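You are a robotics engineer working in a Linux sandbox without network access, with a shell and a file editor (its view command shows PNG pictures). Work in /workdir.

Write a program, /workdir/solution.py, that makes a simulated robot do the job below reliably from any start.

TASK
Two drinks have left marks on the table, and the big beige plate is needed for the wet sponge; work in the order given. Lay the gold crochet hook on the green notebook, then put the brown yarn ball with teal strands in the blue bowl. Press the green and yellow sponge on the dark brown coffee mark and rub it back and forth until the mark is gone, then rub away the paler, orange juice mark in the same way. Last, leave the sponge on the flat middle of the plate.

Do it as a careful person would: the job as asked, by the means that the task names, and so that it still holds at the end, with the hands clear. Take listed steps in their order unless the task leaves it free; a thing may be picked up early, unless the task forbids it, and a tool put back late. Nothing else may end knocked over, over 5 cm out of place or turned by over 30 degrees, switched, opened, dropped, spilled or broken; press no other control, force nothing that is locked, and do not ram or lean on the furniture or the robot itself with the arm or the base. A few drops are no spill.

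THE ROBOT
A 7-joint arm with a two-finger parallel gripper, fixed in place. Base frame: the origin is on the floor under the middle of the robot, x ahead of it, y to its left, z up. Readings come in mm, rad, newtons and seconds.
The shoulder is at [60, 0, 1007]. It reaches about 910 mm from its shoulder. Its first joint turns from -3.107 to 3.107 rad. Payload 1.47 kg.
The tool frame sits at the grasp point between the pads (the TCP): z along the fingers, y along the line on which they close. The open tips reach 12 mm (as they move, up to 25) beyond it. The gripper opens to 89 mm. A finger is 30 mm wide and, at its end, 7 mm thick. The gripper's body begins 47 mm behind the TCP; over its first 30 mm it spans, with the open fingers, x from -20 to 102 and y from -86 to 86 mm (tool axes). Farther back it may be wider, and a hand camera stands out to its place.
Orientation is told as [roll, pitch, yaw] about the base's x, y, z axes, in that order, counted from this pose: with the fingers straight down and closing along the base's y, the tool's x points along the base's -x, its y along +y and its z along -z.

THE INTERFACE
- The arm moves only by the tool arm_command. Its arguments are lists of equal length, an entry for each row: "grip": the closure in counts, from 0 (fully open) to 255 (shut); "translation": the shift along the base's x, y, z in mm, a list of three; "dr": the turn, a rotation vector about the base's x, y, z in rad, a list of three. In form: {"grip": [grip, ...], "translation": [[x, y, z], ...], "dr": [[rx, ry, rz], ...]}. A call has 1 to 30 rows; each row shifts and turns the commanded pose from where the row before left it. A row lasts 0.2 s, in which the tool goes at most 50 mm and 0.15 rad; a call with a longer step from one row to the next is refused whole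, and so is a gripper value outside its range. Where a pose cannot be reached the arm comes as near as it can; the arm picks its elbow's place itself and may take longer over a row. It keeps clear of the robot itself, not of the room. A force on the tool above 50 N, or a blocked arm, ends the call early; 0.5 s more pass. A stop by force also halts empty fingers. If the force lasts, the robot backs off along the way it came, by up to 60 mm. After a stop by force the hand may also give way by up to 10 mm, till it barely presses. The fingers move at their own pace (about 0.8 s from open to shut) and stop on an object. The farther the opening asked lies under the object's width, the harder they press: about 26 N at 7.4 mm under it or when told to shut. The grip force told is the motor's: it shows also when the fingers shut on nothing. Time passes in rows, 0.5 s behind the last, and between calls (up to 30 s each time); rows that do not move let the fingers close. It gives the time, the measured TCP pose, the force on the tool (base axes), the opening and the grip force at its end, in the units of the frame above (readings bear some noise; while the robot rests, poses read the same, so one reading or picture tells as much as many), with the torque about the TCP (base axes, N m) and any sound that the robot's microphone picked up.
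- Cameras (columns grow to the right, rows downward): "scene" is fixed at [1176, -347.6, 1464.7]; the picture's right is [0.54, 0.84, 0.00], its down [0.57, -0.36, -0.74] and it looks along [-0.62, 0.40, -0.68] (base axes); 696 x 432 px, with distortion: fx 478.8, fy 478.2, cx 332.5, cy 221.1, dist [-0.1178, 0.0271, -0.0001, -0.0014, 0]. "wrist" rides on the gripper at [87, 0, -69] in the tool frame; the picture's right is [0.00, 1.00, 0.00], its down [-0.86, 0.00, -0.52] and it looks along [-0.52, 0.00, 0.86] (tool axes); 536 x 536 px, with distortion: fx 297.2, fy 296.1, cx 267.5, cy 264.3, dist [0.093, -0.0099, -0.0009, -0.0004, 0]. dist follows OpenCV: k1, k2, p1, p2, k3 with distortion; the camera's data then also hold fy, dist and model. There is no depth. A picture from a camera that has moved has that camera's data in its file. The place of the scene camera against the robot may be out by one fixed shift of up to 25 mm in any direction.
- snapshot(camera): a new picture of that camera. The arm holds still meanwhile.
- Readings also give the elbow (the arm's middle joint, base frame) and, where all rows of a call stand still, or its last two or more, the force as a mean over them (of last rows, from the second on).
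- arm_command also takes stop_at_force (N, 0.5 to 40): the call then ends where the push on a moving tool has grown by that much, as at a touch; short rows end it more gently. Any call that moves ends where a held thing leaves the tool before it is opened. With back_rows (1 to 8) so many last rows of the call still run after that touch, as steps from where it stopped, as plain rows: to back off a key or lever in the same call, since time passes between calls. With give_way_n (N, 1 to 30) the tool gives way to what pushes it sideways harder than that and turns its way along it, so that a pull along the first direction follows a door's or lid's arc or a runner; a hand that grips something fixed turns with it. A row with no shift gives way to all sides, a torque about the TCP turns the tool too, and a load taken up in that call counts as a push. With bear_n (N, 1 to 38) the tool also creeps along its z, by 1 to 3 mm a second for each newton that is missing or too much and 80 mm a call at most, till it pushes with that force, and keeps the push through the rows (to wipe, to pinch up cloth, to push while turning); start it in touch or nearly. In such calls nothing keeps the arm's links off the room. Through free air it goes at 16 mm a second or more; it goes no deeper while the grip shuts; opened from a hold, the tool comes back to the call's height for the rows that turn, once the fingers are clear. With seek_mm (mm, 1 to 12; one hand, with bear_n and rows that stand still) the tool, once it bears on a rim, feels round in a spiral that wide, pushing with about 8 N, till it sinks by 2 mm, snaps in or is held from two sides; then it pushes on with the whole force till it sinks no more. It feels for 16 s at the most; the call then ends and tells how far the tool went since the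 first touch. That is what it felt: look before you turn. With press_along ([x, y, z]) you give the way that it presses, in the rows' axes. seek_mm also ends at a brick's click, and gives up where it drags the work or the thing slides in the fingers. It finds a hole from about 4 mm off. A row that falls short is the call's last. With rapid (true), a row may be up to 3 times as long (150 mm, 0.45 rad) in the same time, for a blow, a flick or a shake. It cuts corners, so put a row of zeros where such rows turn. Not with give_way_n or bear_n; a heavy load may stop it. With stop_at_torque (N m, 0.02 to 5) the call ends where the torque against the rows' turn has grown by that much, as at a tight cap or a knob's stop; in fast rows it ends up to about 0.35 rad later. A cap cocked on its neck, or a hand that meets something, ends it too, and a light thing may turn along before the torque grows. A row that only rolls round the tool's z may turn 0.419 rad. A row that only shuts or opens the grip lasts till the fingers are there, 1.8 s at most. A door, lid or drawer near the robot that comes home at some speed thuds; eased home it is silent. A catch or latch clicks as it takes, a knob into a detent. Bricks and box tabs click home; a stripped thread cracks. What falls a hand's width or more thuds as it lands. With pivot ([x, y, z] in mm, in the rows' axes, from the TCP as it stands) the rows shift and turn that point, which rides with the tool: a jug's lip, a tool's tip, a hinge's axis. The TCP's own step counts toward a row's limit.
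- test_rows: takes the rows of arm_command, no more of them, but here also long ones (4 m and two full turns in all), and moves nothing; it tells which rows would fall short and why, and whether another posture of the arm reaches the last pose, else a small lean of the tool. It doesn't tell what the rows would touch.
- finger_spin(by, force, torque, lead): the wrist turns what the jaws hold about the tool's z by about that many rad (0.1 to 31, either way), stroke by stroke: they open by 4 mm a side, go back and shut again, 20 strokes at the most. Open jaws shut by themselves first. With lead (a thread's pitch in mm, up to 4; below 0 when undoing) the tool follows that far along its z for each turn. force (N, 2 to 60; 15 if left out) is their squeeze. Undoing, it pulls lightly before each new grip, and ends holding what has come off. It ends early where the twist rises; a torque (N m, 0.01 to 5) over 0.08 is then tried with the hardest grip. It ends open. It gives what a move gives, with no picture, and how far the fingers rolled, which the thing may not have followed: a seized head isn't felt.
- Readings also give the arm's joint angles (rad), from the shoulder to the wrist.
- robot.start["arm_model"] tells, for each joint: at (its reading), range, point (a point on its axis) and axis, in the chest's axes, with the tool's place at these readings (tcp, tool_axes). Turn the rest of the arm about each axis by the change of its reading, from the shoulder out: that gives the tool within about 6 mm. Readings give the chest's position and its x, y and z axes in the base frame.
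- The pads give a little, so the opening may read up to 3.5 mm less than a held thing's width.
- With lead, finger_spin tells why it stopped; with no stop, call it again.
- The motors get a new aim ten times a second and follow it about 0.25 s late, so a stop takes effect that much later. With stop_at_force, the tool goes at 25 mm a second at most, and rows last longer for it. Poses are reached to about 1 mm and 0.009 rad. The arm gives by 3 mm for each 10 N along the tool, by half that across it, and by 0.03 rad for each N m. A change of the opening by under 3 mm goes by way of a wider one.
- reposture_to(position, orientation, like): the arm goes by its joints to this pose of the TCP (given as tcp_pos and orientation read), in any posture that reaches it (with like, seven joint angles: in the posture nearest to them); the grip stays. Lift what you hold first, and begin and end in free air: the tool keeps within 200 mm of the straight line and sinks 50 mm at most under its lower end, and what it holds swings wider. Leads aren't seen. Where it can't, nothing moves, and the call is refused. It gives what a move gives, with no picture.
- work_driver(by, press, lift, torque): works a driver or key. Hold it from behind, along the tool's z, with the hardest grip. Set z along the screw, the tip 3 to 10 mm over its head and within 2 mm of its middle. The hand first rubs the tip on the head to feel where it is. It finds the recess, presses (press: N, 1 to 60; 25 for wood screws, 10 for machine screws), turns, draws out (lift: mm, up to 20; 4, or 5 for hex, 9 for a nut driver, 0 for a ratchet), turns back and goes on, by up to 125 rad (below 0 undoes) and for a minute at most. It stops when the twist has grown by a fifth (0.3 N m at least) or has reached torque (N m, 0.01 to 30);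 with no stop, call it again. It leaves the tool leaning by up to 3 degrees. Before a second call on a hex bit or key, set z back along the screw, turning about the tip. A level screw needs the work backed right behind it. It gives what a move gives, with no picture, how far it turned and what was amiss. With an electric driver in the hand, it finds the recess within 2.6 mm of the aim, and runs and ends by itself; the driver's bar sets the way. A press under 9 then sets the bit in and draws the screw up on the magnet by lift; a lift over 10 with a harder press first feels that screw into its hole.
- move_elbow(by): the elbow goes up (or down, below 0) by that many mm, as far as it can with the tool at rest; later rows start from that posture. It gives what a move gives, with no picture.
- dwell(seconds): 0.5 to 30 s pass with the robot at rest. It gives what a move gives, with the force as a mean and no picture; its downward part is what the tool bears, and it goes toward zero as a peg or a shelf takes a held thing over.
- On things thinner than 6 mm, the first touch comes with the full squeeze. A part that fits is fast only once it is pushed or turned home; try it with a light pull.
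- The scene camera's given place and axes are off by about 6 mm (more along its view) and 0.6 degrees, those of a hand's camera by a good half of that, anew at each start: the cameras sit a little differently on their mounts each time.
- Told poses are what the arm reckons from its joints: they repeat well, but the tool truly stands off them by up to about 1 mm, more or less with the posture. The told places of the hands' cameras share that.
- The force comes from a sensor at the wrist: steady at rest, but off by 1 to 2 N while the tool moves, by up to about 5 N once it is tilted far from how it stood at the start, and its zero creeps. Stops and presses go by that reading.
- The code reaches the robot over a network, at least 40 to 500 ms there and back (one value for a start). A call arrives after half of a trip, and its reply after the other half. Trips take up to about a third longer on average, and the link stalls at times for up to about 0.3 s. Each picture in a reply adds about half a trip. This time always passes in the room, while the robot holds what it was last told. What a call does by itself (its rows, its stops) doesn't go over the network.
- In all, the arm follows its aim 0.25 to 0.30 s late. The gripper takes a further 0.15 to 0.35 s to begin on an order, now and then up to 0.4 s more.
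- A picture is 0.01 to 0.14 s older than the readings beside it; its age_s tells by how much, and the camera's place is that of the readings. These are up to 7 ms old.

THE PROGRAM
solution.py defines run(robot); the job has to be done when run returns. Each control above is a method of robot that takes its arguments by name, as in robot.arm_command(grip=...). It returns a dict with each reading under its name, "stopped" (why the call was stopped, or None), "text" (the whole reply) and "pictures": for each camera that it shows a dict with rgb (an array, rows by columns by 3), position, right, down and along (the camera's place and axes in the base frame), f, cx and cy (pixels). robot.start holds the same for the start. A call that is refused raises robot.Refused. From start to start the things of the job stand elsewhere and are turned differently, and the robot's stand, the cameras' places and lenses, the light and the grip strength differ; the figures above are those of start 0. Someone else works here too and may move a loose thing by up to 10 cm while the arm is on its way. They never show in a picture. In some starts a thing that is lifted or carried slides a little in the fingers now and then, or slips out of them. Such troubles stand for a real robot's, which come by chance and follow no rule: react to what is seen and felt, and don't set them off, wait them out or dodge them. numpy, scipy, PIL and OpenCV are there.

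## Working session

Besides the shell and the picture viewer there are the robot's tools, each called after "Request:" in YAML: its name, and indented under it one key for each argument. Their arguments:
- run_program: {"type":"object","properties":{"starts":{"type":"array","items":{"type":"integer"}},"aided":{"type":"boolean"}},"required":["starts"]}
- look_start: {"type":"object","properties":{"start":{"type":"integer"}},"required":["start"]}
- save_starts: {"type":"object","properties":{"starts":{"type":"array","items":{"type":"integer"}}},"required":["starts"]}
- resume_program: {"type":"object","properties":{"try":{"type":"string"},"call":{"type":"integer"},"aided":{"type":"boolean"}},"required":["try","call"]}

Start 0 reads:
t: 0.0
tcp_pos: [355.1, -296.8, 1097.2]
orientation: [0.0, -0.002, 0.0]
ft_force: [0.0, 0.0, 0.0]
ft_torque: [0.0, 0.0, 0.0]
opening: 88.9
grasp_force: 0.0
joint angles: [-0.541, -0.204, -0.218, 1.88, -0.044, 1.461, 2.391]
elbow: [45.8, -5.0, 1304.0]
chest position: [-0.1, -0.0, 1007.0]
chest axes: [[1.0, 0.0004, 0.0], [-0.0004, 1.0, 0.0], [0.0, 0.0, 1.0]]
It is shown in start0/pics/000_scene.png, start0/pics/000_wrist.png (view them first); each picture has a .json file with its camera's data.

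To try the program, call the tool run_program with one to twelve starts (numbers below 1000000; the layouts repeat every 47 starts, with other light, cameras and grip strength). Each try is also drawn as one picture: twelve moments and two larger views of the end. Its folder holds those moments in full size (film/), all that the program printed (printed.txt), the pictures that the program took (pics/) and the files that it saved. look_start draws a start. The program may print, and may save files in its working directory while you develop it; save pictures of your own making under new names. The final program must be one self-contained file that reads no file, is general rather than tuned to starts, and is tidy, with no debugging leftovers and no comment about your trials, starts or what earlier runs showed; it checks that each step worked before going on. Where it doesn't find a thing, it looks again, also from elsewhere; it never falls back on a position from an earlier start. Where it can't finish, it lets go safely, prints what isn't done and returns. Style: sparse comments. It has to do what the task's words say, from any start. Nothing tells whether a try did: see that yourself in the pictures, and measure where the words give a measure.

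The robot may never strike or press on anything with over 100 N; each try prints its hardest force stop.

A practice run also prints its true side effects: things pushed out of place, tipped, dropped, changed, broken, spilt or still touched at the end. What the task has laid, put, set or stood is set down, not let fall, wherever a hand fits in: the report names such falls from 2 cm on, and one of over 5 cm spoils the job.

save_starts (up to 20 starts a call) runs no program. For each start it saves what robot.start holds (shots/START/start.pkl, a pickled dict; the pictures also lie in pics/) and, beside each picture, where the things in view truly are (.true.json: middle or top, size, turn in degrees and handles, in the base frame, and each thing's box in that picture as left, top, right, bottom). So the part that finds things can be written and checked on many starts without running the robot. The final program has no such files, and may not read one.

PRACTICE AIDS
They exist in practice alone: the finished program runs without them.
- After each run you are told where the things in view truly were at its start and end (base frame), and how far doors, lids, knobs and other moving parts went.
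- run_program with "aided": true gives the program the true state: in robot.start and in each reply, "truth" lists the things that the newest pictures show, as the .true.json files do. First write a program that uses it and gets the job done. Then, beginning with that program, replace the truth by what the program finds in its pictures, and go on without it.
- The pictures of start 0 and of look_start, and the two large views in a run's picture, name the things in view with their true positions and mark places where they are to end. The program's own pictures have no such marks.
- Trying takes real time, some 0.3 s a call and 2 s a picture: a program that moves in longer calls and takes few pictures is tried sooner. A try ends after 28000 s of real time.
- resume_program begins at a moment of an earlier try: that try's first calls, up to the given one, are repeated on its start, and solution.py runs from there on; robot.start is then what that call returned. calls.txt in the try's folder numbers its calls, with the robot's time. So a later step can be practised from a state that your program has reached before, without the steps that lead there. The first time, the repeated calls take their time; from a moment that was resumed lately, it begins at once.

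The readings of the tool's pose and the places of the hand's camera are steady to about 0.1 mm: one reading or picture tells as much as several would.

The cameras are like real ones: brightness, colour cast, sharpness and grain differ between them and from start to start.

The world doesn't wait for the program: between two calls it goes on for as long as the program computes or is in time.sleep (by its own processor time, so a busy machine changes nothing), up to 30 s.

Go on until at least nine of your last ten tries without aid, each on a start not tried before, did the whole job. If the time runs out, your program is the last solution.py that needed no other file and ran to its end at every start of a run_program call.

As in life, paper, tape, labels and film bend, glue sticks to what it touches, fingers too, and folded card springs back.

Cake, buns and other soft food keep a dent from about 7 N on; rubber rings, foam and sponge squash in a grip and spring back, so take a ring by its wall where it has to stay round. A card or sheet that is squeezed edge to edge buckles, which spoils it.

```bash
cd /workdir; ls -laR . | head -50; cat start0/pics/*.json; nproc; free -g; python3 -c "import cv2, numpy, scipy; print(cv2.__version__, numpy.__version__, scipy.__version__)"; pip list 2>/dev/null
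```

```text
.:
total 16
drwxr-xr-x  4 agent agent 4096 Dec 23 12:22 .
drwxr-xr-x 22 root  root  4096 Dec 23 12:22 ..
drwxr-xr-x  2 agent agent 4096 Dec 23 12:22 pics
drwxr-xr-x  3 agent agent 4096 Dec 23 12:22 start0

./pics:
total 8
drwxr-xr-x 2 agent agent 4096 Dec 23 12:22 .
drwxr-xr-x 4 agent agent 4096 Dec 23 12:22 ..

./start0:
total 12
drwxr-xr-x 3 agent agent 4096 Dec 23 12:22 .
drwxr-xr-x 4 agent agent 4096 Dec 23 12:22 ..
drwxr-xr-x 2 agent agent 4096 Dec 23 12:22 pics

./start0/pics:
total 888
drwxr-xr-x 2 agent agent   4096 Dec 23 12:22 .
drwxr-xr-x 3 agent agent   4096 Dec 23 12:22 ..
-rw-r--r-- 1 agent agent    276 Jan  1  1970 000_scene.json
-rw-r--r-- 1 agent agent 489344 Jan  1  1970 000_scene.png
-rw-r--r-- 1 agent agent    274 Jan  1  1970 000_wrist.json
-rw-r--r-- 1 agent agent 401035 Jan  1  1970 000_wrist.png
{"position": [1176.0, -347.6, 1464.7], "right": [0.539, 0.8423, 0.0], "down": [0.5692, -0.3643, -0.7371], "along": [-0.6208, 0.3973, -0.6758], "f": 478.8, "cx": 332.5, "cy": 221.1, "fy": 478.2, "dist": [-0.1178, 0.0271, -0.0001, -0.0014, 0], "model": "radial", "age_s": 0.054}{"position": [268.0, -297.8, 1166.7], "right": [-0.0003, 1.0, 0.0008], "down": [0.8555, -0.0001, 0.5179], "along": [0.5179, 0.0009, -0.8555], "f": 297.2, "cx": 267.5, "cy": 264.3, "fy": 296.1, "dist": [0.093, -0.0099, -0.0009, -0.0004, 0], "model": "radial", "age_s": 0.022}2
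               total        used        free      shared  buff/cache   available
Mem:               3           0           3           0           0           3
Swap:              0           0           0
4.12.0 2.3.5 1.16.1
```

View /workdir/start0/pics/000_scene.png

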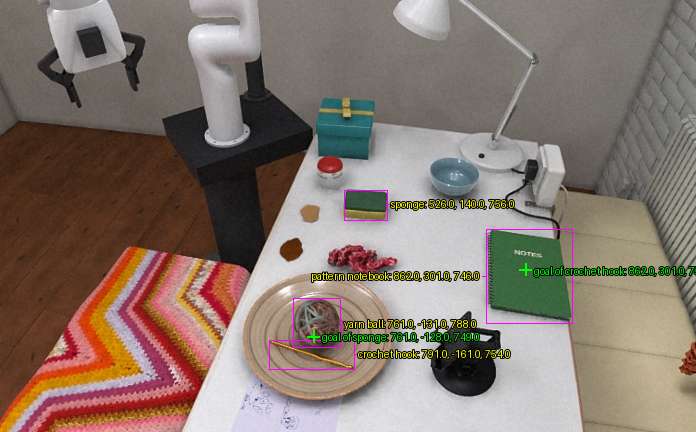

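View /workdir/start0/pics/000_wrist.png

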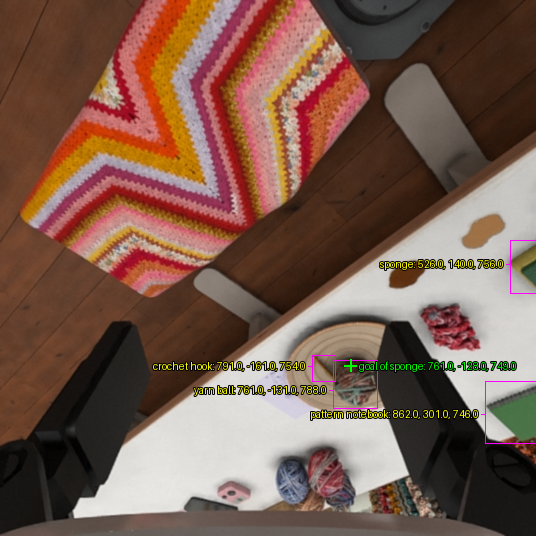

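Request:
save_starts:
  starts: [0,1,2,3,4,5,6,7,8,9,10,11,12,13,14,15,16,17,18,19]

```text
shots/0: start.pkl, pics/000_scene.true.json, pics/000_wrist.true.json
shots/1: start.pkl, pics/000_scene.true.json, pics/000_wrist.true.json
shots/2: start.pkl, pics/000_scene.true.json, pics/000_wrist.true.json
shots/3: start.pkl, pics/000_scene.true.json, pics/000_wrist.true.json
shots/4: start.pkl, pics/000_scene.true.json, pics/000_wrist.true.json
shots/5: start.pkl, pics/000_scene.true.json, pics/000_wrist.true.json
shots/6: start.pkl, pics/000_scene.true.json, pics/000_wrist.true.json
shots/7: start.pkl, pics/000_scene.true.json, pics/000_wrist.true.json
shots/8: start.pkl, pics/000_scene.true.json, pics/000_wrist.true.json
shots/9: start.pkl, pics/000_scene.true.json, pics/000_wrist.true.json
shots/10: start.pkl, pics/000_scene.true.json, pics/000_wrist.true.json
shots/11: start.pkl, pics/000_scene.true.json, pics/000_wrist.true.json
shots/12: start.pkl, pics/000_scene.true.json, pics/000_wrist.true.json
shots/13: start.pkl, pics/000_scene.true.json, pics/000_wrist.true.json
shots/14: start.pkl, pics/000_scene.true.json, pics/000_wrist.true.json
shots/15: start.pkl, pics/000_scene.true.json, pics/000_wrist.true.json
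shots/16: start.pkl, pics/000_scene.true.json, pics/000_wrist.true.json
shots/17: start.pkl, pics/000_scene.true.json, pics/000_wrist.true.json
shots/18: start.pkl, pics/000_scene.true.json, pics/000_wrist.true.json
shots/19: start.pkl, pics/000_scene.true.json, pics/000_wrist.true.json
```

Request:
save_starts:
  starts: [20,21,22,23,24,25,26,27,28,29,30,31]

```text
shots/20: start.pkl, pics/000_scene.true.json, pics/000_wrist.true.json
shots/21: start.pkl, pics/000_scene.true.json, pics/000_wrist.true.json
shots/22: start.pkl, pics/000_scene.true.json, pics/000_wrist.true.json
shots/23: start.pkl, pics/000_scene.true.json, pics/000_wrist.true.json
shots/24: start.pkl, pics/000_scene.true.json, pics/000_wrist.true.json
shots/25: start.pkl, pics/000_scene.true.json, pics/000_wrist.true.json
shots/26: start.pkl, pics/000_scene.true.json, pics/000_wrist.true.json
shots/27: start.pkl, pics/000_scene.true.json, pics/000_wrist.true.json
shots/28: start.pkl, pics/000_scene.true.json, pics/000_wrist.true.json
shots/29: start.pkl, pics/000_scene.true.json, pics/000_wrist.true.json
shots/30: start.pkl, pics/000_scene.true.json, pics/000_wrist.true.json
shots/31: start.pkl, pics/000_scene.true.json, pics/000_wrist.true.json
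```

```bash
cd /workdir; ls -R shots/0; cat shots/0/pics/*.true.json; python3 -c "
import pickle
d=pickle.load(open('shots/0/start.pkl','rb'))
for k,v in d.items():
    if k=='pictures':
        for c,p in v.items(): print(c,{a:(b if a!='rgb' else b.shape) for a,b in p.items()})
    else: print(k,v)
"
```

```text
shots/0:
pics
start.pkl

shots/0/pics:
000_scene.json
000_scene.png
000_scene.true.json
000_wrist.json
000_wrist.png
000_wrist.true.json
{"time_s": 0.0, "things": [{"name": "crochet hook", "centre": [791.0, -161.0, 754.0], "size": [153.0, 8.0, 6.0], "yaw": 37.0, "tilt": 6, "foot_top_z": [750.0, 758.0], "box": [269, 340, 354, 369]}, {"name": "pattern notebook", "centre": [862.0, 301.0, 746.0], "size": [155.0, 210.0, 13.0], "yaw": 45.0, "tilt": 0, "foot_top_z": [740.0, 753.0], "box": [486, 229, 572, 323]}, {"name": "yarn ball", "centre": [761.0, -131.0, 788.0], "size": [78.0, 78.0, 77.0], "yaw": -45.0, "tilt": 0, "foot_top_z": [749.0, 826.0], "box": [293, 298, 340, 347]}, {"name": "sponge", "centre": [526.0, 140.0, 756.0], "corners": [[578.0, 156.0, 769.0], [531.0, 194.0, 743.0], [475.0, 124.0, 743.0], [521.0, 87.0, 743.0]], "top_z": 772.0, "box": [344, 190, 387, 220]}, {"name": "stoneware plate", "top": [761.0, -128.0, 749.0], "size": [150.0, 150.0], "yaw": -45.0}]}{"time_s": 0.0, "things": [{"name": "crochet hook", "centre": [791.0, -161.0, 754.0], "size": [153.0, 8.0, 6.0], "yaw": 37.0, "tilt": 6, "foot_top_z": [750.0, 758.0], "box": [312, 355, 335, 381]}, {"name": "pattern notebook", "centre": [862.0, 301.0, 746.0], "size": [155.0, 210.0, 13.0], "yaw": 45.0, "tilt": 0, "foot_top_z": [740.0, 753.0], "box": [485, 381, 547, 443]}, {"name": "yarn ball", "centre": [761.0, -131.0, 788.0], "size": [78.0, 78.0, 77.0], "yaw": -45.0, "tilt": 0, "foot_top_z": [749.0, 826.0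], "box": [333, 360, 377, 408]}, {"name": "sponge", "centre": [526.0, 140.0, 756.0], "corners": [[578.0, 156.0, 769.0], [531.0, 194.0, 743.0], [475.0, 124.0, 743.0], [521.0, 87.0, 743.0]], "top_z": 772.0, "box": [510, 240, 542, 293]}, {"name": "stoneware plate", "top": [761.0, -128.0, 749.0], "size": [150.0, 150.0], "yaw": -45.0}]}stopped None
text t: 0.0
tcp_pos: [355.1, -296.8, 1097.2]
orientation: [0.0, -0.002, 0.0]
ft_force: [0.0, 0.0, 0.0]
ft_torque: [0.0, 0.0, 0.0]
opening: 88.9
grasp_force: 0.0
joint angles: [-0.541, -0.204, -0.218, 1.88, -0.044, 1.461, 2.391]
elbow: [45.8, -5.0, 1304.0]
chest position: [-0.1, -0.0, 1007.0]
chest axes: [[1.0, 0.0004, 0.0], [-0.0004, 1.0, 0.0], [0.0, 0.0, 1.0]]
t 0.0
tcp_pos [355.1, -296.8, 1097.2]
orientation [0.0, -0.002, 0.0]
ft_force [0.0, 0.0, 0.0]
ft_torque [0.0, 0.0, 0.0]
opening 88.9
grasp_force 0.0
joint angles [-0.541, -0.204, -0.218, 1.88, -0.044, 1.461, 2.391]
elbow [45.8, -5.0, 1304.0]
chest position [-0.1, -0.0, 1007.0]
chest axes [[1.0, 0.0004, 0.0], [-0.0004, 1.0, 0.0], [0.0, 0.0, 1.0]]
scene {'position': array([1176. , -347.6, 1464.7]), 'right': array([0.539 , 0.8423, 0.    ]), 'down': array([ 0.5692, -0.3643, -0.7371]), 'along': array([-0.6208,  0.3973, -0.6758]), 'f': 478.8, 'cx': 332.5, 'cy': 221.1, 'fy': 478.2, 'dist': array([-1.178e-01,  2.710e-02, -1.000e-04, -1.400e-03,  0.000e+00]), 'model': 'radial', 'age_s': 0.054, 'rgb': (432, 696, 3)}
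wrist {'position': array([ 268. , -297.8, 1166.7]), 'right': array([-3.e-04,  1.e+00,  8.e-04]), 'down': array([ 8.555e-01, -1.000e-04,  5.179e-01]), 'along': array([ 0.5179,  0.0009, -0.8555]), 'f': 297.2, 'cx': 267.5, 'cy': 264.3, 'fy': 296.1, 'dist': array([ 0.093 , -0.0099, -0.0009, -0.0004,  0.    ]), 'model': 'radial', 'age_s': 0.022, 'rgb': (536, 536, 3)}
arm_model {'at': [-0.54175, -0.20473, -0.21764, 1.88042, -0.04311, 1.46067, 2.39145], 'range': [[-3.05433, 3.05433], [-2.02458, 2.05949], [-3.05433, 3.05433], [-0.05236, 3.15905], [-3.05433, 3.05433], [-1.65806, 3.10669], [-3.05433, 3.05433]], 'point': [[60.0, 0.0, 0.0], [60.0, 0.0, 0.0], [9.0, 30.7, 286.9], [46.1, -4.9, 297.3], [299.1, -245.2, 336.8], [299.1, -245.2, 336.8], [354.8, -297.0, 239.9]], 'axis': [[0.0, 0.0, 1.0], [0.5156, 0.8568, 0.0], [-0.1742, 0.1048, 0.9791], [0.6846, 0.7276, 0.0439], [0.7272, -0.6776, -0.1093], [0.6818, 0.7316, 0.001], [0.0011, 0.0003, -1.0]], 'slides': [False, False, False, False, False, False, False], 'tcp': [354.9, -297.0, 90.1], 'tool_axes': [[-1.0, 0.0, -0.0011], [0.0, 1.0, 0.0003], [0.0011, 0.0003, -1.0]]}
```

```bash
cd /workdir; mkdir -p dev viz; cat > dev/montage.py <<'E'
import cv2,sys,numpy as np
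def montage(files,out,cols=2,labels=None,scale=1):
    ims=[cv2.imread(f) if isinstance(f,str) else f for f in files]
    if scale!=1: ims=[cv2.resize(i,None,fx=scale,fy=scale,interpolation=cv2.INTER_AREA if scale<1 else cv2.INTER_CUBIC) for i in ims]
    h=max(i.shape[0] for i in ims); w=max(i.shape[1] for i in ims)
    rows=(len(ims)+cols-1)//cols
    M=np.zeros((rows*h,cols*w,3),np.uint8)
    for k,i in enumerate(ims):
        i=i.copy()
        if labels: 
            cv2.putText(i,str(labels[k]),(4,18),0,0.6,(0,0,0),3);cv2.putText(i,str(labels[k]),(4,18),0,0.6,(0,255,255),1)
        M[k//cols*h:k//cols*h+i.shape[0],k%cols*w:k%cols*w+i.shape[1]]=i
    cv2.imwrite(out,M)
E
python3 -c "
import sys; sys.path.insert(0,'dev')
from montage import *
for b in range(0,32,6):
    s=list(range(b,min(b+6,32)))
    montage([f'shots/{i}/pics/000_scene.png' for i in s],f'viz/sc{b}.png',2,s)
"
```

```text
(no output)
```

View /workdir/viz/sc0.png

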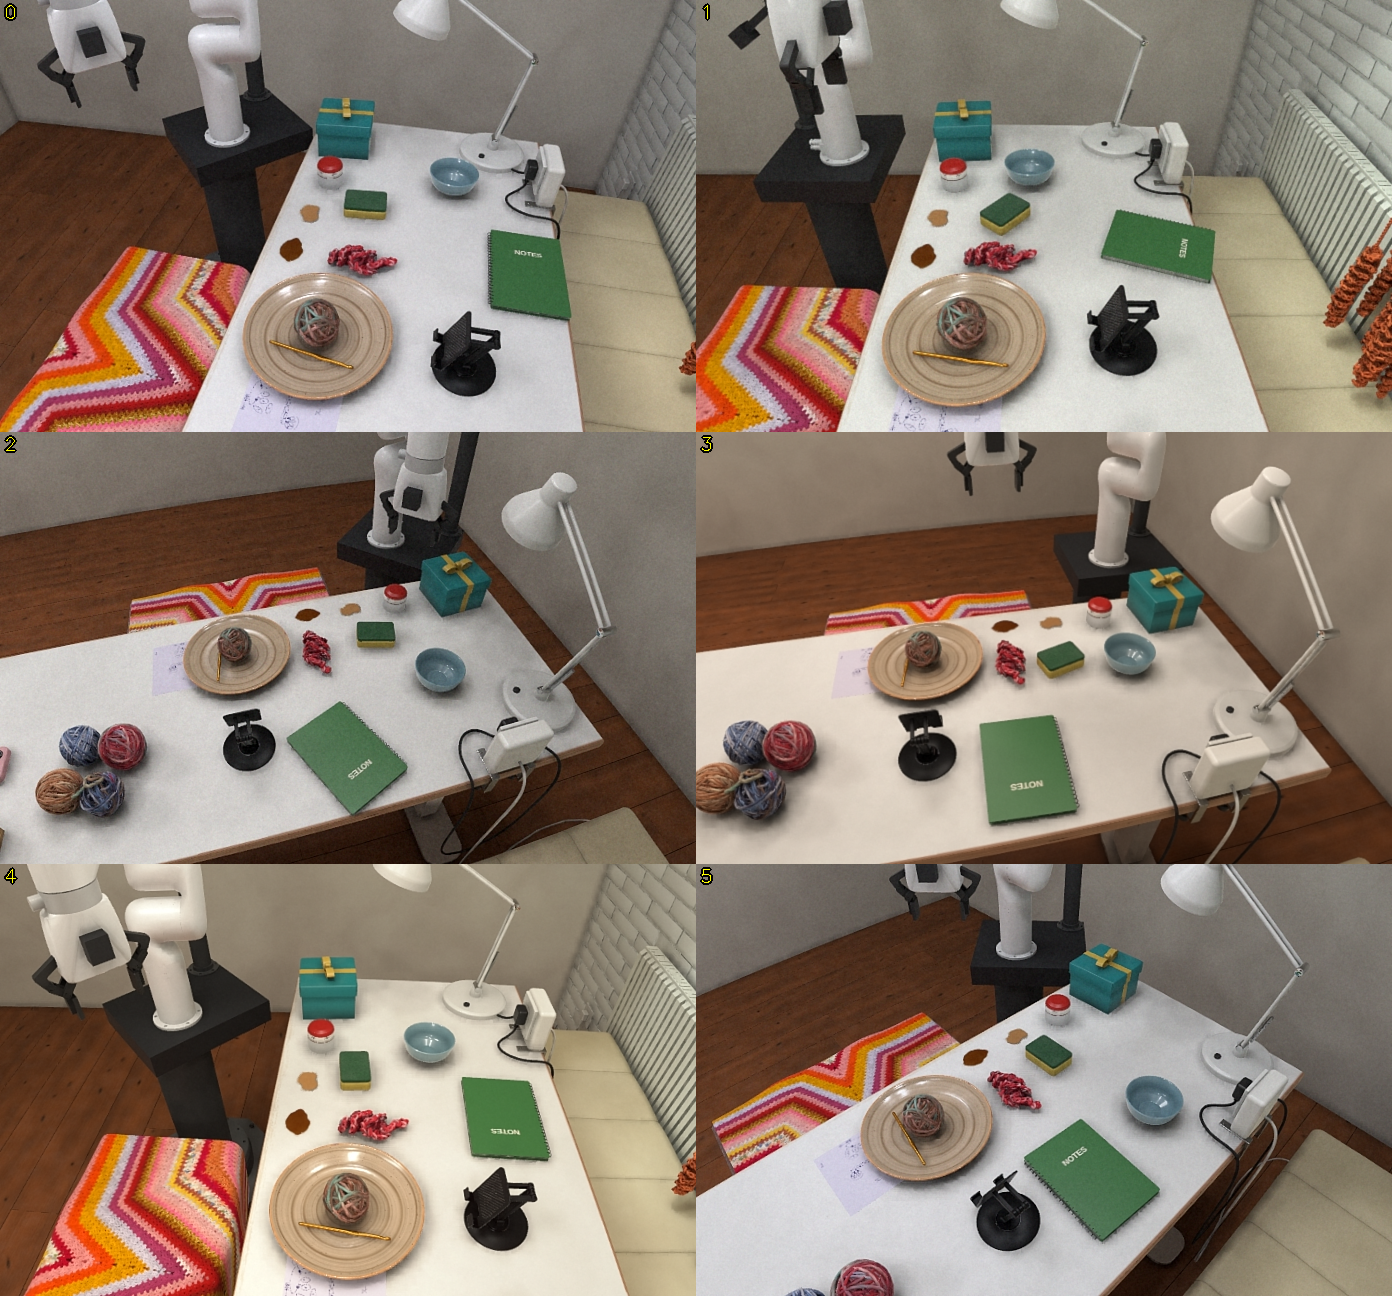

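View /workdir/viz/sc6.png

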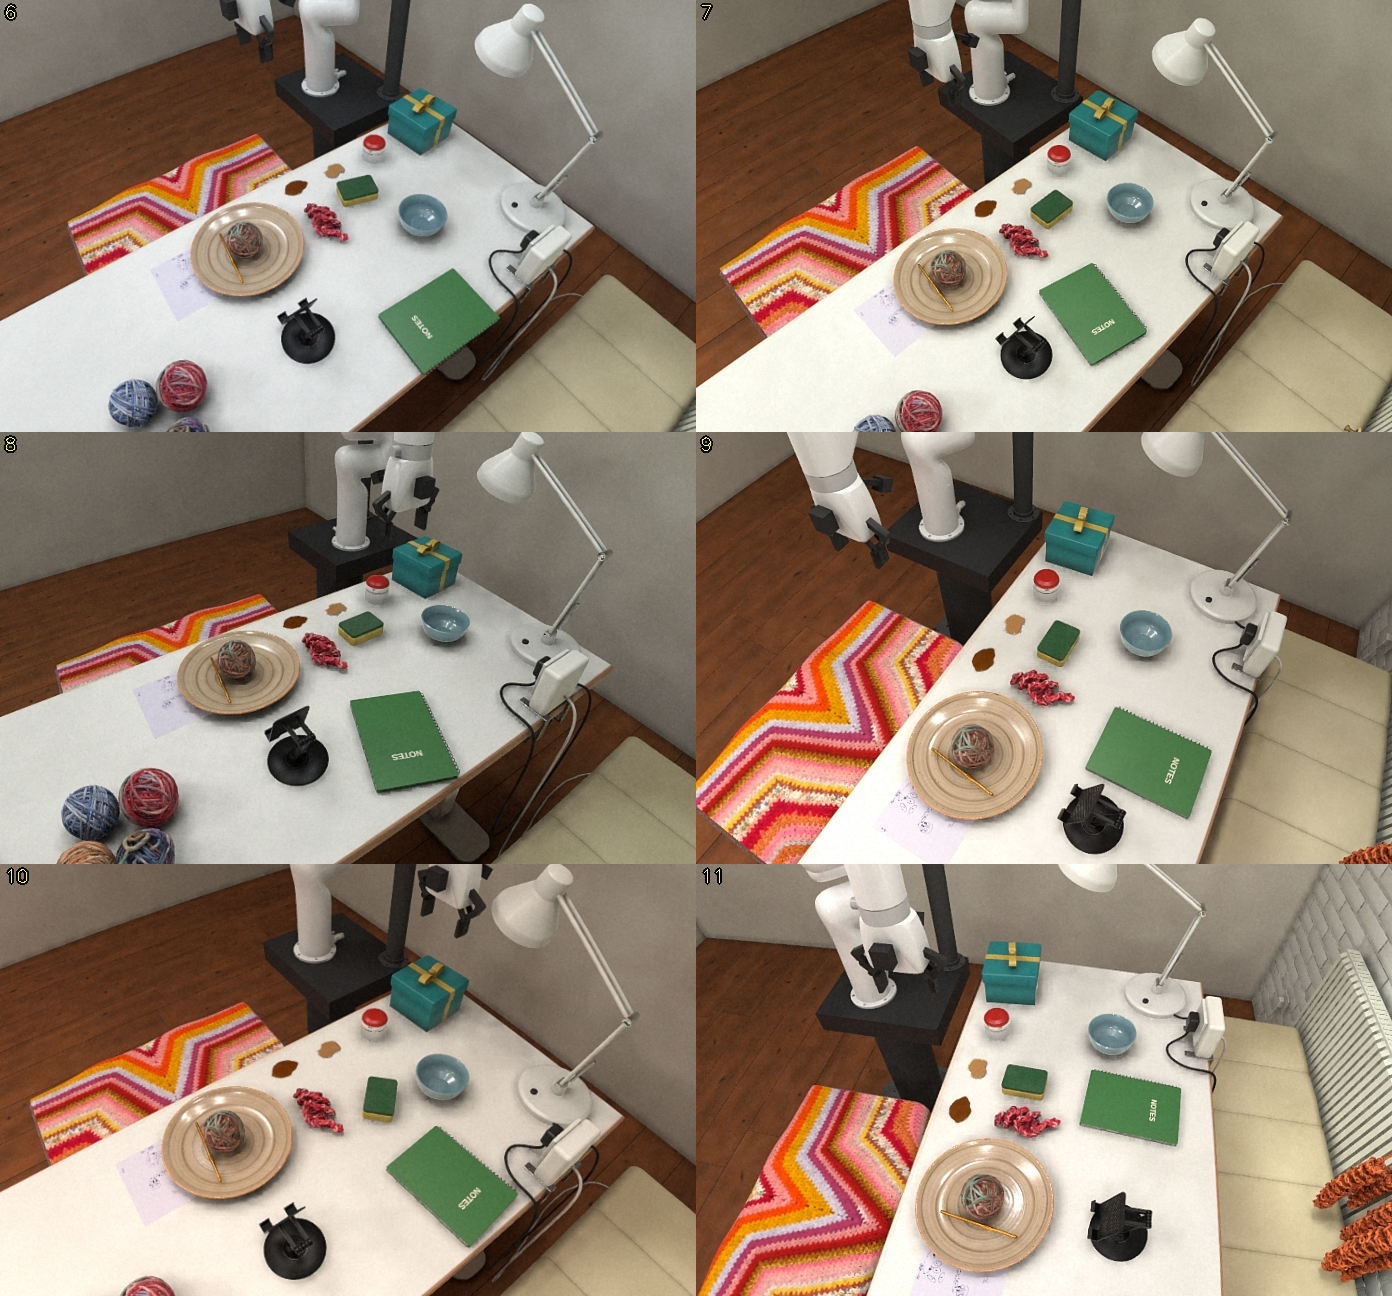

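```bash
cd /workdir; python3 -c "
import pickle,json,numpy as np
for i in range(32):
    d=pickle.load(open(f'shots/{i}/start.pkl','rb'))
    T={t['name']:t for t in json.load(open(f'shots/{i}/pics/000_scene.true.json'))['things']}
    h=T.get('crochet hook');n=T.get('pattern notebook');y=T.get('yarn ball');s=T.get('sponge');p=T.get('stoneware plate')
    print(i,'tcp',d['tcp_pos'],np.round(d['orientation'],2),'sh',d['chest position'][2],'| hook',h['centre'],h['yaw'],h['tilt'],'| nb',n['centre'],n['yaw'],'| y',y['centre'],'| s',s['centre'],'| p',p['top'],p['yaw'],[k for k in T if k not in('crochet hook','pattern notebook','yarn ball','sponge','stoneware plate')])
"
```

```text
0 tcp [355.1, -296.8, 1097.2] [ 0. -0.  0.] sh 1007.0 | hook [791.0, -161.0, 754.0] 37.0 6 | nb [862.0, 301.0, 746.0] 45.0 | y [761.0, -131.0, 788.0] | s [526.0, 140.0, 756.0] | p [761.0, -128.0, 749.0] -45.0 []Traceback (most recent call last):
  File "<string>", line 7, in <module>
    print(i,'tcp',d['tcp_pos'],np.round(d['orientation'],2),'sh',d['chest position'][2],'| hook',h['centre'],h['yaw'],h['tilt'],'| nb',n['centre'],n['yaw'],'| y',y['centre'],'| s',s['centre'],'| p',p['top'],p['yaw'],[k for k in T if k not in('crochet hook','pattern notebook','yarn ball','sponge','stoneware plate')])
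                                                                                                                                                                                                      ~^^^^^^^
KeyError: 'top'
```

View /workdir/viz/sc12.png

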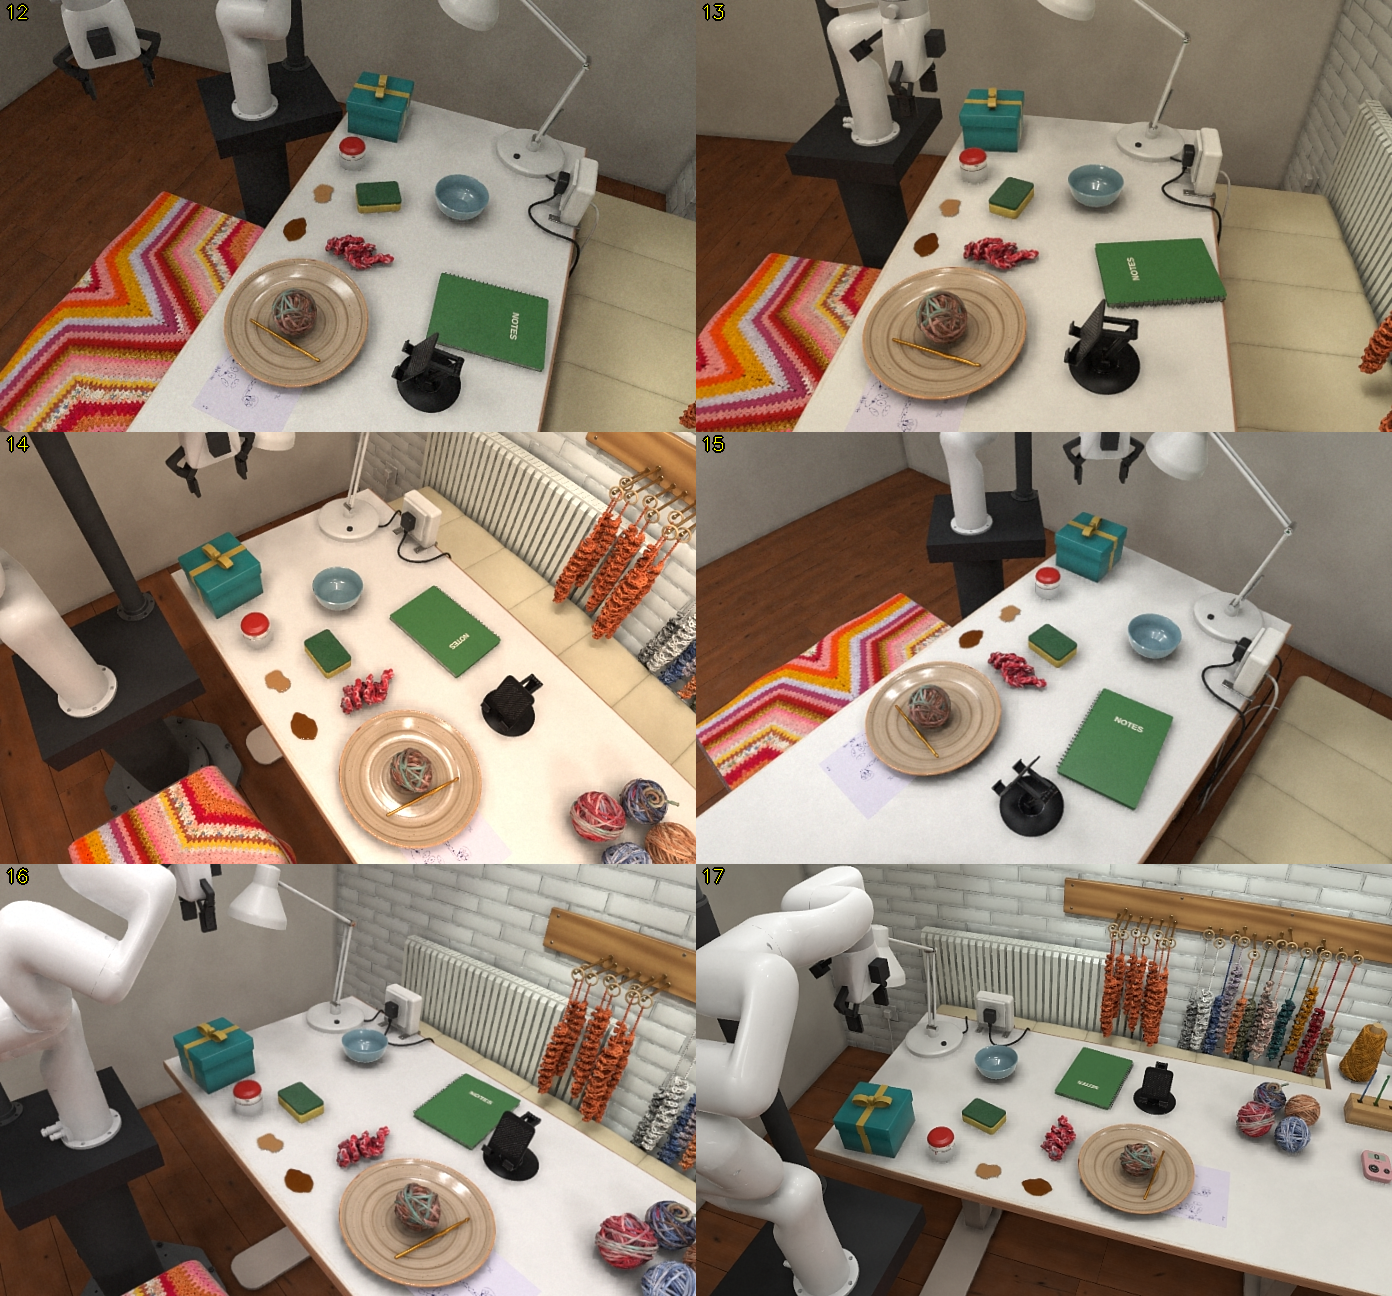

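View /workdir/viz/sc18.png

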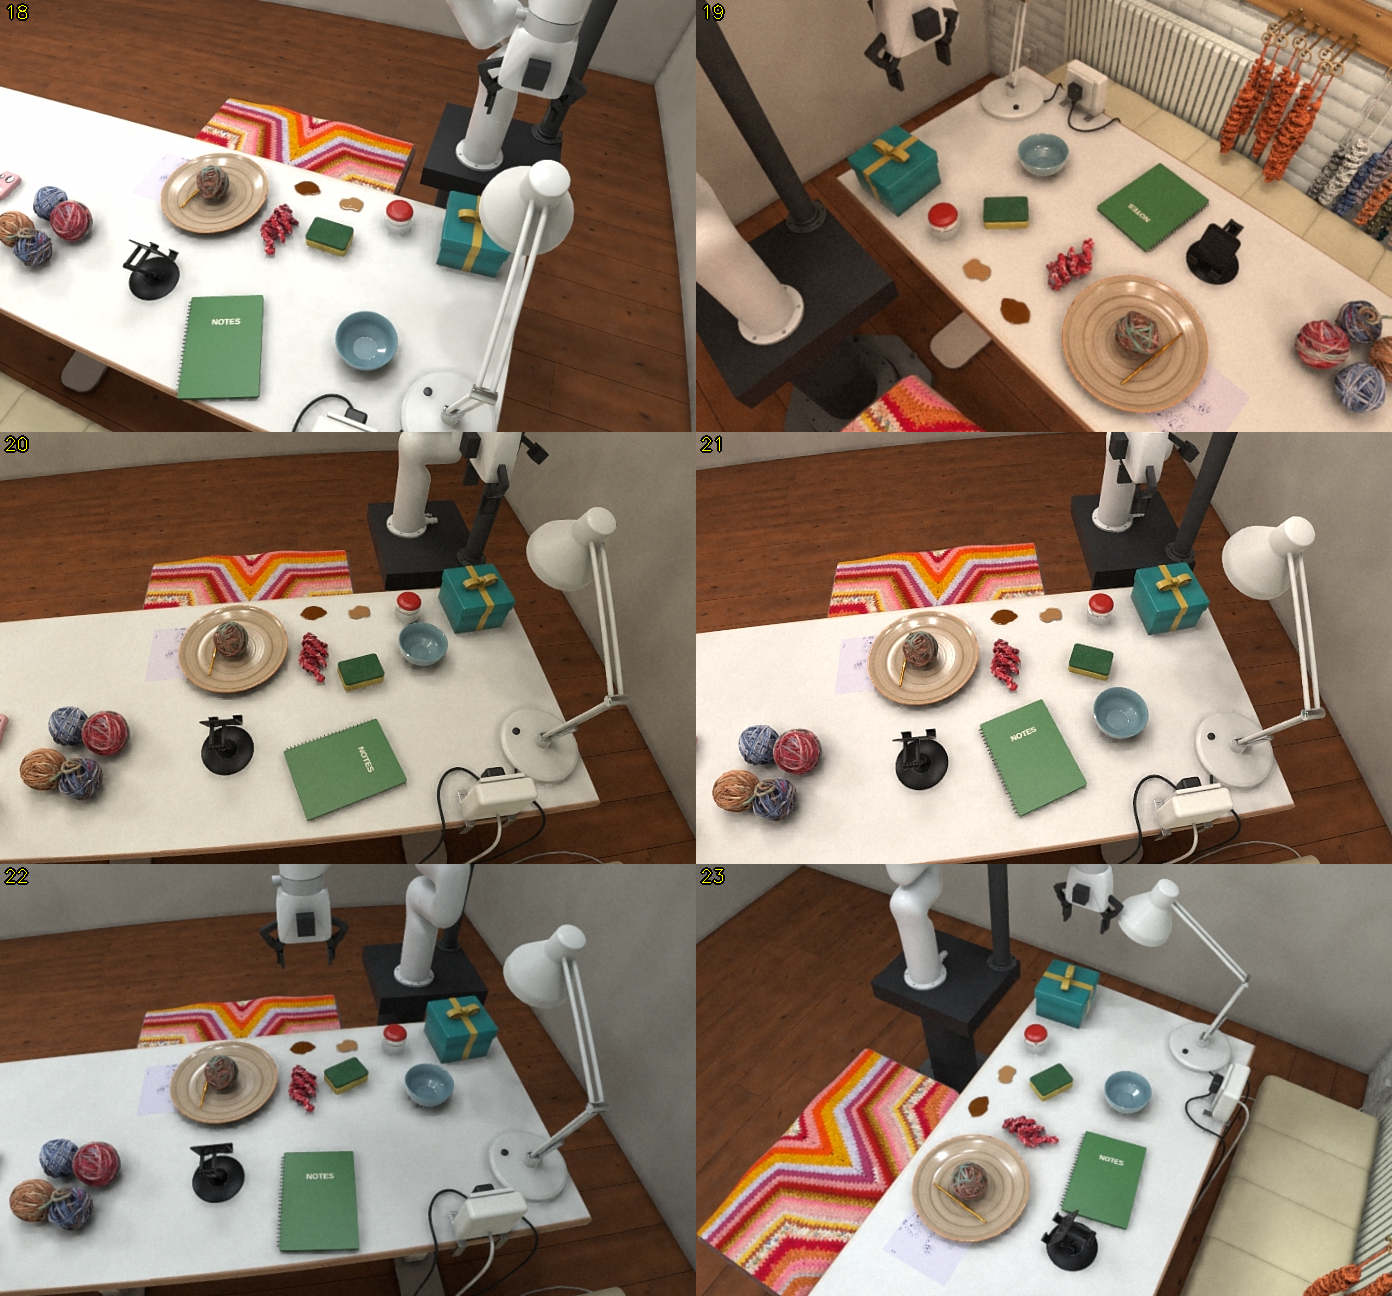

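```bash
cd /workdir; python3 -c "
import pickle,json,numpy as np
for i in range(32):
    d=pickle.load(open(f'shots/{i}/start.pkl','rb'))
    T={t['name']:t for t in json.load(open(f'shots/{i}/pics/000_scene.true.json'))['things']}
    h=T.get('crochet hook');n=T.get('pattern notebook');y=T.get('yarn ball');s=T.get('sponge');p=T.get('stoneware plate')
    f=lambda v:' '.join('%d'%x for x in v)
    print(i,'tcp',f(d['tcp_pos']),'yaw %.2f'%d['orientation'][2],'sh',d['chest position'][2],'| hook',f(h['centre']),h['yaw'],h['tilt'],'| nb',f(n['centre']),n['yaw'],'| y',f(y['centre']),'| s',f(s['centre']),'| p',f(p.get('top',p.get('centre'))),p['yaw'],[k for k in T if k not in('crochet hook','pattern notebook','yarn ball','sponge','stoneware plate')])
"; cat shots/1/pics/000_scene.true.json
```

```text
0 tcp 355 -296 1097 yaw 0.00 sh 1007.0 | hook 791 -161 754 37.0 6 | nb 862 301 746 45.0 | y 761 -131 788 | s 526 140 756 | p 761 -128 749 -45.0 []
1 tcp 258 -432 1110 yaw 0.00 sh 1007.0 | hook 445 -623 754 -8.0 6 | nb 809 -340 746 -109.0 | y 445 -581 788 | s 495 -264 756 | p 447 -579 753 -90.0 ['bead bowl', 'short crochet spiral', 'dial']
2 tcp 415 203 1018 yaw 0.00 sh 1007.0 | hook 755 -126 754 37.0 6 | nb 824 266 746 -20.0 | y 725 -95 788 | s 500 172 756 | p 726 -93 749 -45.0 ['bead bowl', 'dial', 'box lid', 'kitchen timer', 'gift box', 'short crochet spiral', 'desk lamp', 'desk lamp switch']
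3 tcp 345 -389 1104 yaw 0.00 sh 1007.0 | hook 445 -623 754 -8.0 6 | nb 761 -409 746 -93.0 | y 445 -581 788 | s 508 -278 756 | p 447 -579 753 -90.0 ['bead bowl', 'short crochet spiral', 'dial', 'kitchen timer']
4 tcp 391 -217 1068 yaw 0.00 sh 1006.9 | hook 791 -91 754 37.0 6 | nb 818 327 746 -137.0 | y 761 -60 788 | s 523 186 756 | p 761 -58 749 -45.0 ['bead bowl']
5 tcp 466 -114 1059 yaw 0.00 sh 1007.0 | hook 791 -161 754 37.0 6 | nb 855 189 746 132.0 | y 761 -131 788 | s 547 108 756 | p 761 -128 753 -45.0 ['bead bowl', 'dial', 'short crochet spiral', 'kitchen timer']
{"time_s": 0.0, "things": [{"name": "crochet hook", "centre": [445.0, -623.0, 754.0], "size": [153.0, 8.0, 6.0], "yaw": -8.0, "tilt": 6, "foot_top_z": [750.0, 758.0], "box": [217, 350, 313, 367]}, {"name": "pattern notebook", "centre": [809.0, -340.0, 746.0], "size": [155.0, 210.0, 13.0], "yaw": -109.0, "tilt": 0, "foot_top_z": [740.0, 753.0], "box": [405, 209, 520, 285]}, {"name": "yarn ball", "centre": [445.0, -581.0, 788.0], "size": [78.0, 78.0, 77.0], "yaw": -90.0, "tilt": 0, "foot_top_z": [749.0, 826.0], "box": [240, 297, 291, 350]}, {"name": "bead bowl", "top": [543.0, -113.0, 747.0], "size": [48.0, 48.0], "yaw": -138.0}, {"name": "sponge", "centre": [495.0, -264.0, 756.0], "corners": [[547.0, -248.0, 743.0], [500.0, -210.0, 743.0], [443.0, -280.0, 769.0], [490.0, -318.0, 743.0]], "top_z": 772.0, "box": [284, 193, 334, 236]}, {"name": "short crochet spiral", "centre": [492.0, -390.0, 761.0], "size": [75.0, 141.0, 42.0], "yaw": -90.0, "tilt": 0, "foot_top_z": [740.0, 782.0], "box": [267, 240, 341, 271]}, {"name": "stoneware plate", "centre": [447.0, -579.0, 753.0], "size": [260.0, 260.0, 27.0], "yaw": -90.0, "tilt": 0, "foot_top_z": [740.0, 767.0], "box": [185, 273, 350, 407]}, {"name": "dial", "centre":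 [370.0, -140.0, 788.0], "moves": "turns", "axis": [0.0, 0.0, -1.0], "pivot": [370.0, -140.0, 779.0], "now": 0.0, "shut_open": [0.0, 355.0], "box": [244, 158, 271, 180]}]}Traceback (most recent call last):
  File "<string>", line 8, in <module>
    print(i,'tcp',f(d['tcp_pos']),'yaw %.2f'%d['orientation'][2],'sh',d['chest position'][2],'| hook',f(h['centre']),h['yaw'],h['tilt'],'| nb',f(n['centre']),n['yaw'],'| y',f(y['centre']),'| s',f(s['centre']),'| p',f(p.get('top',p.get('centre'))),p['yaw'],[k for k in T if k not in('crochet hook','pattern notebook','yarn ball','sponge','stoneware plate')])
                                                                                                                                                                                                                         ^^^^^
AttributeError: 'NoneType' object has no attribute 'get'
```

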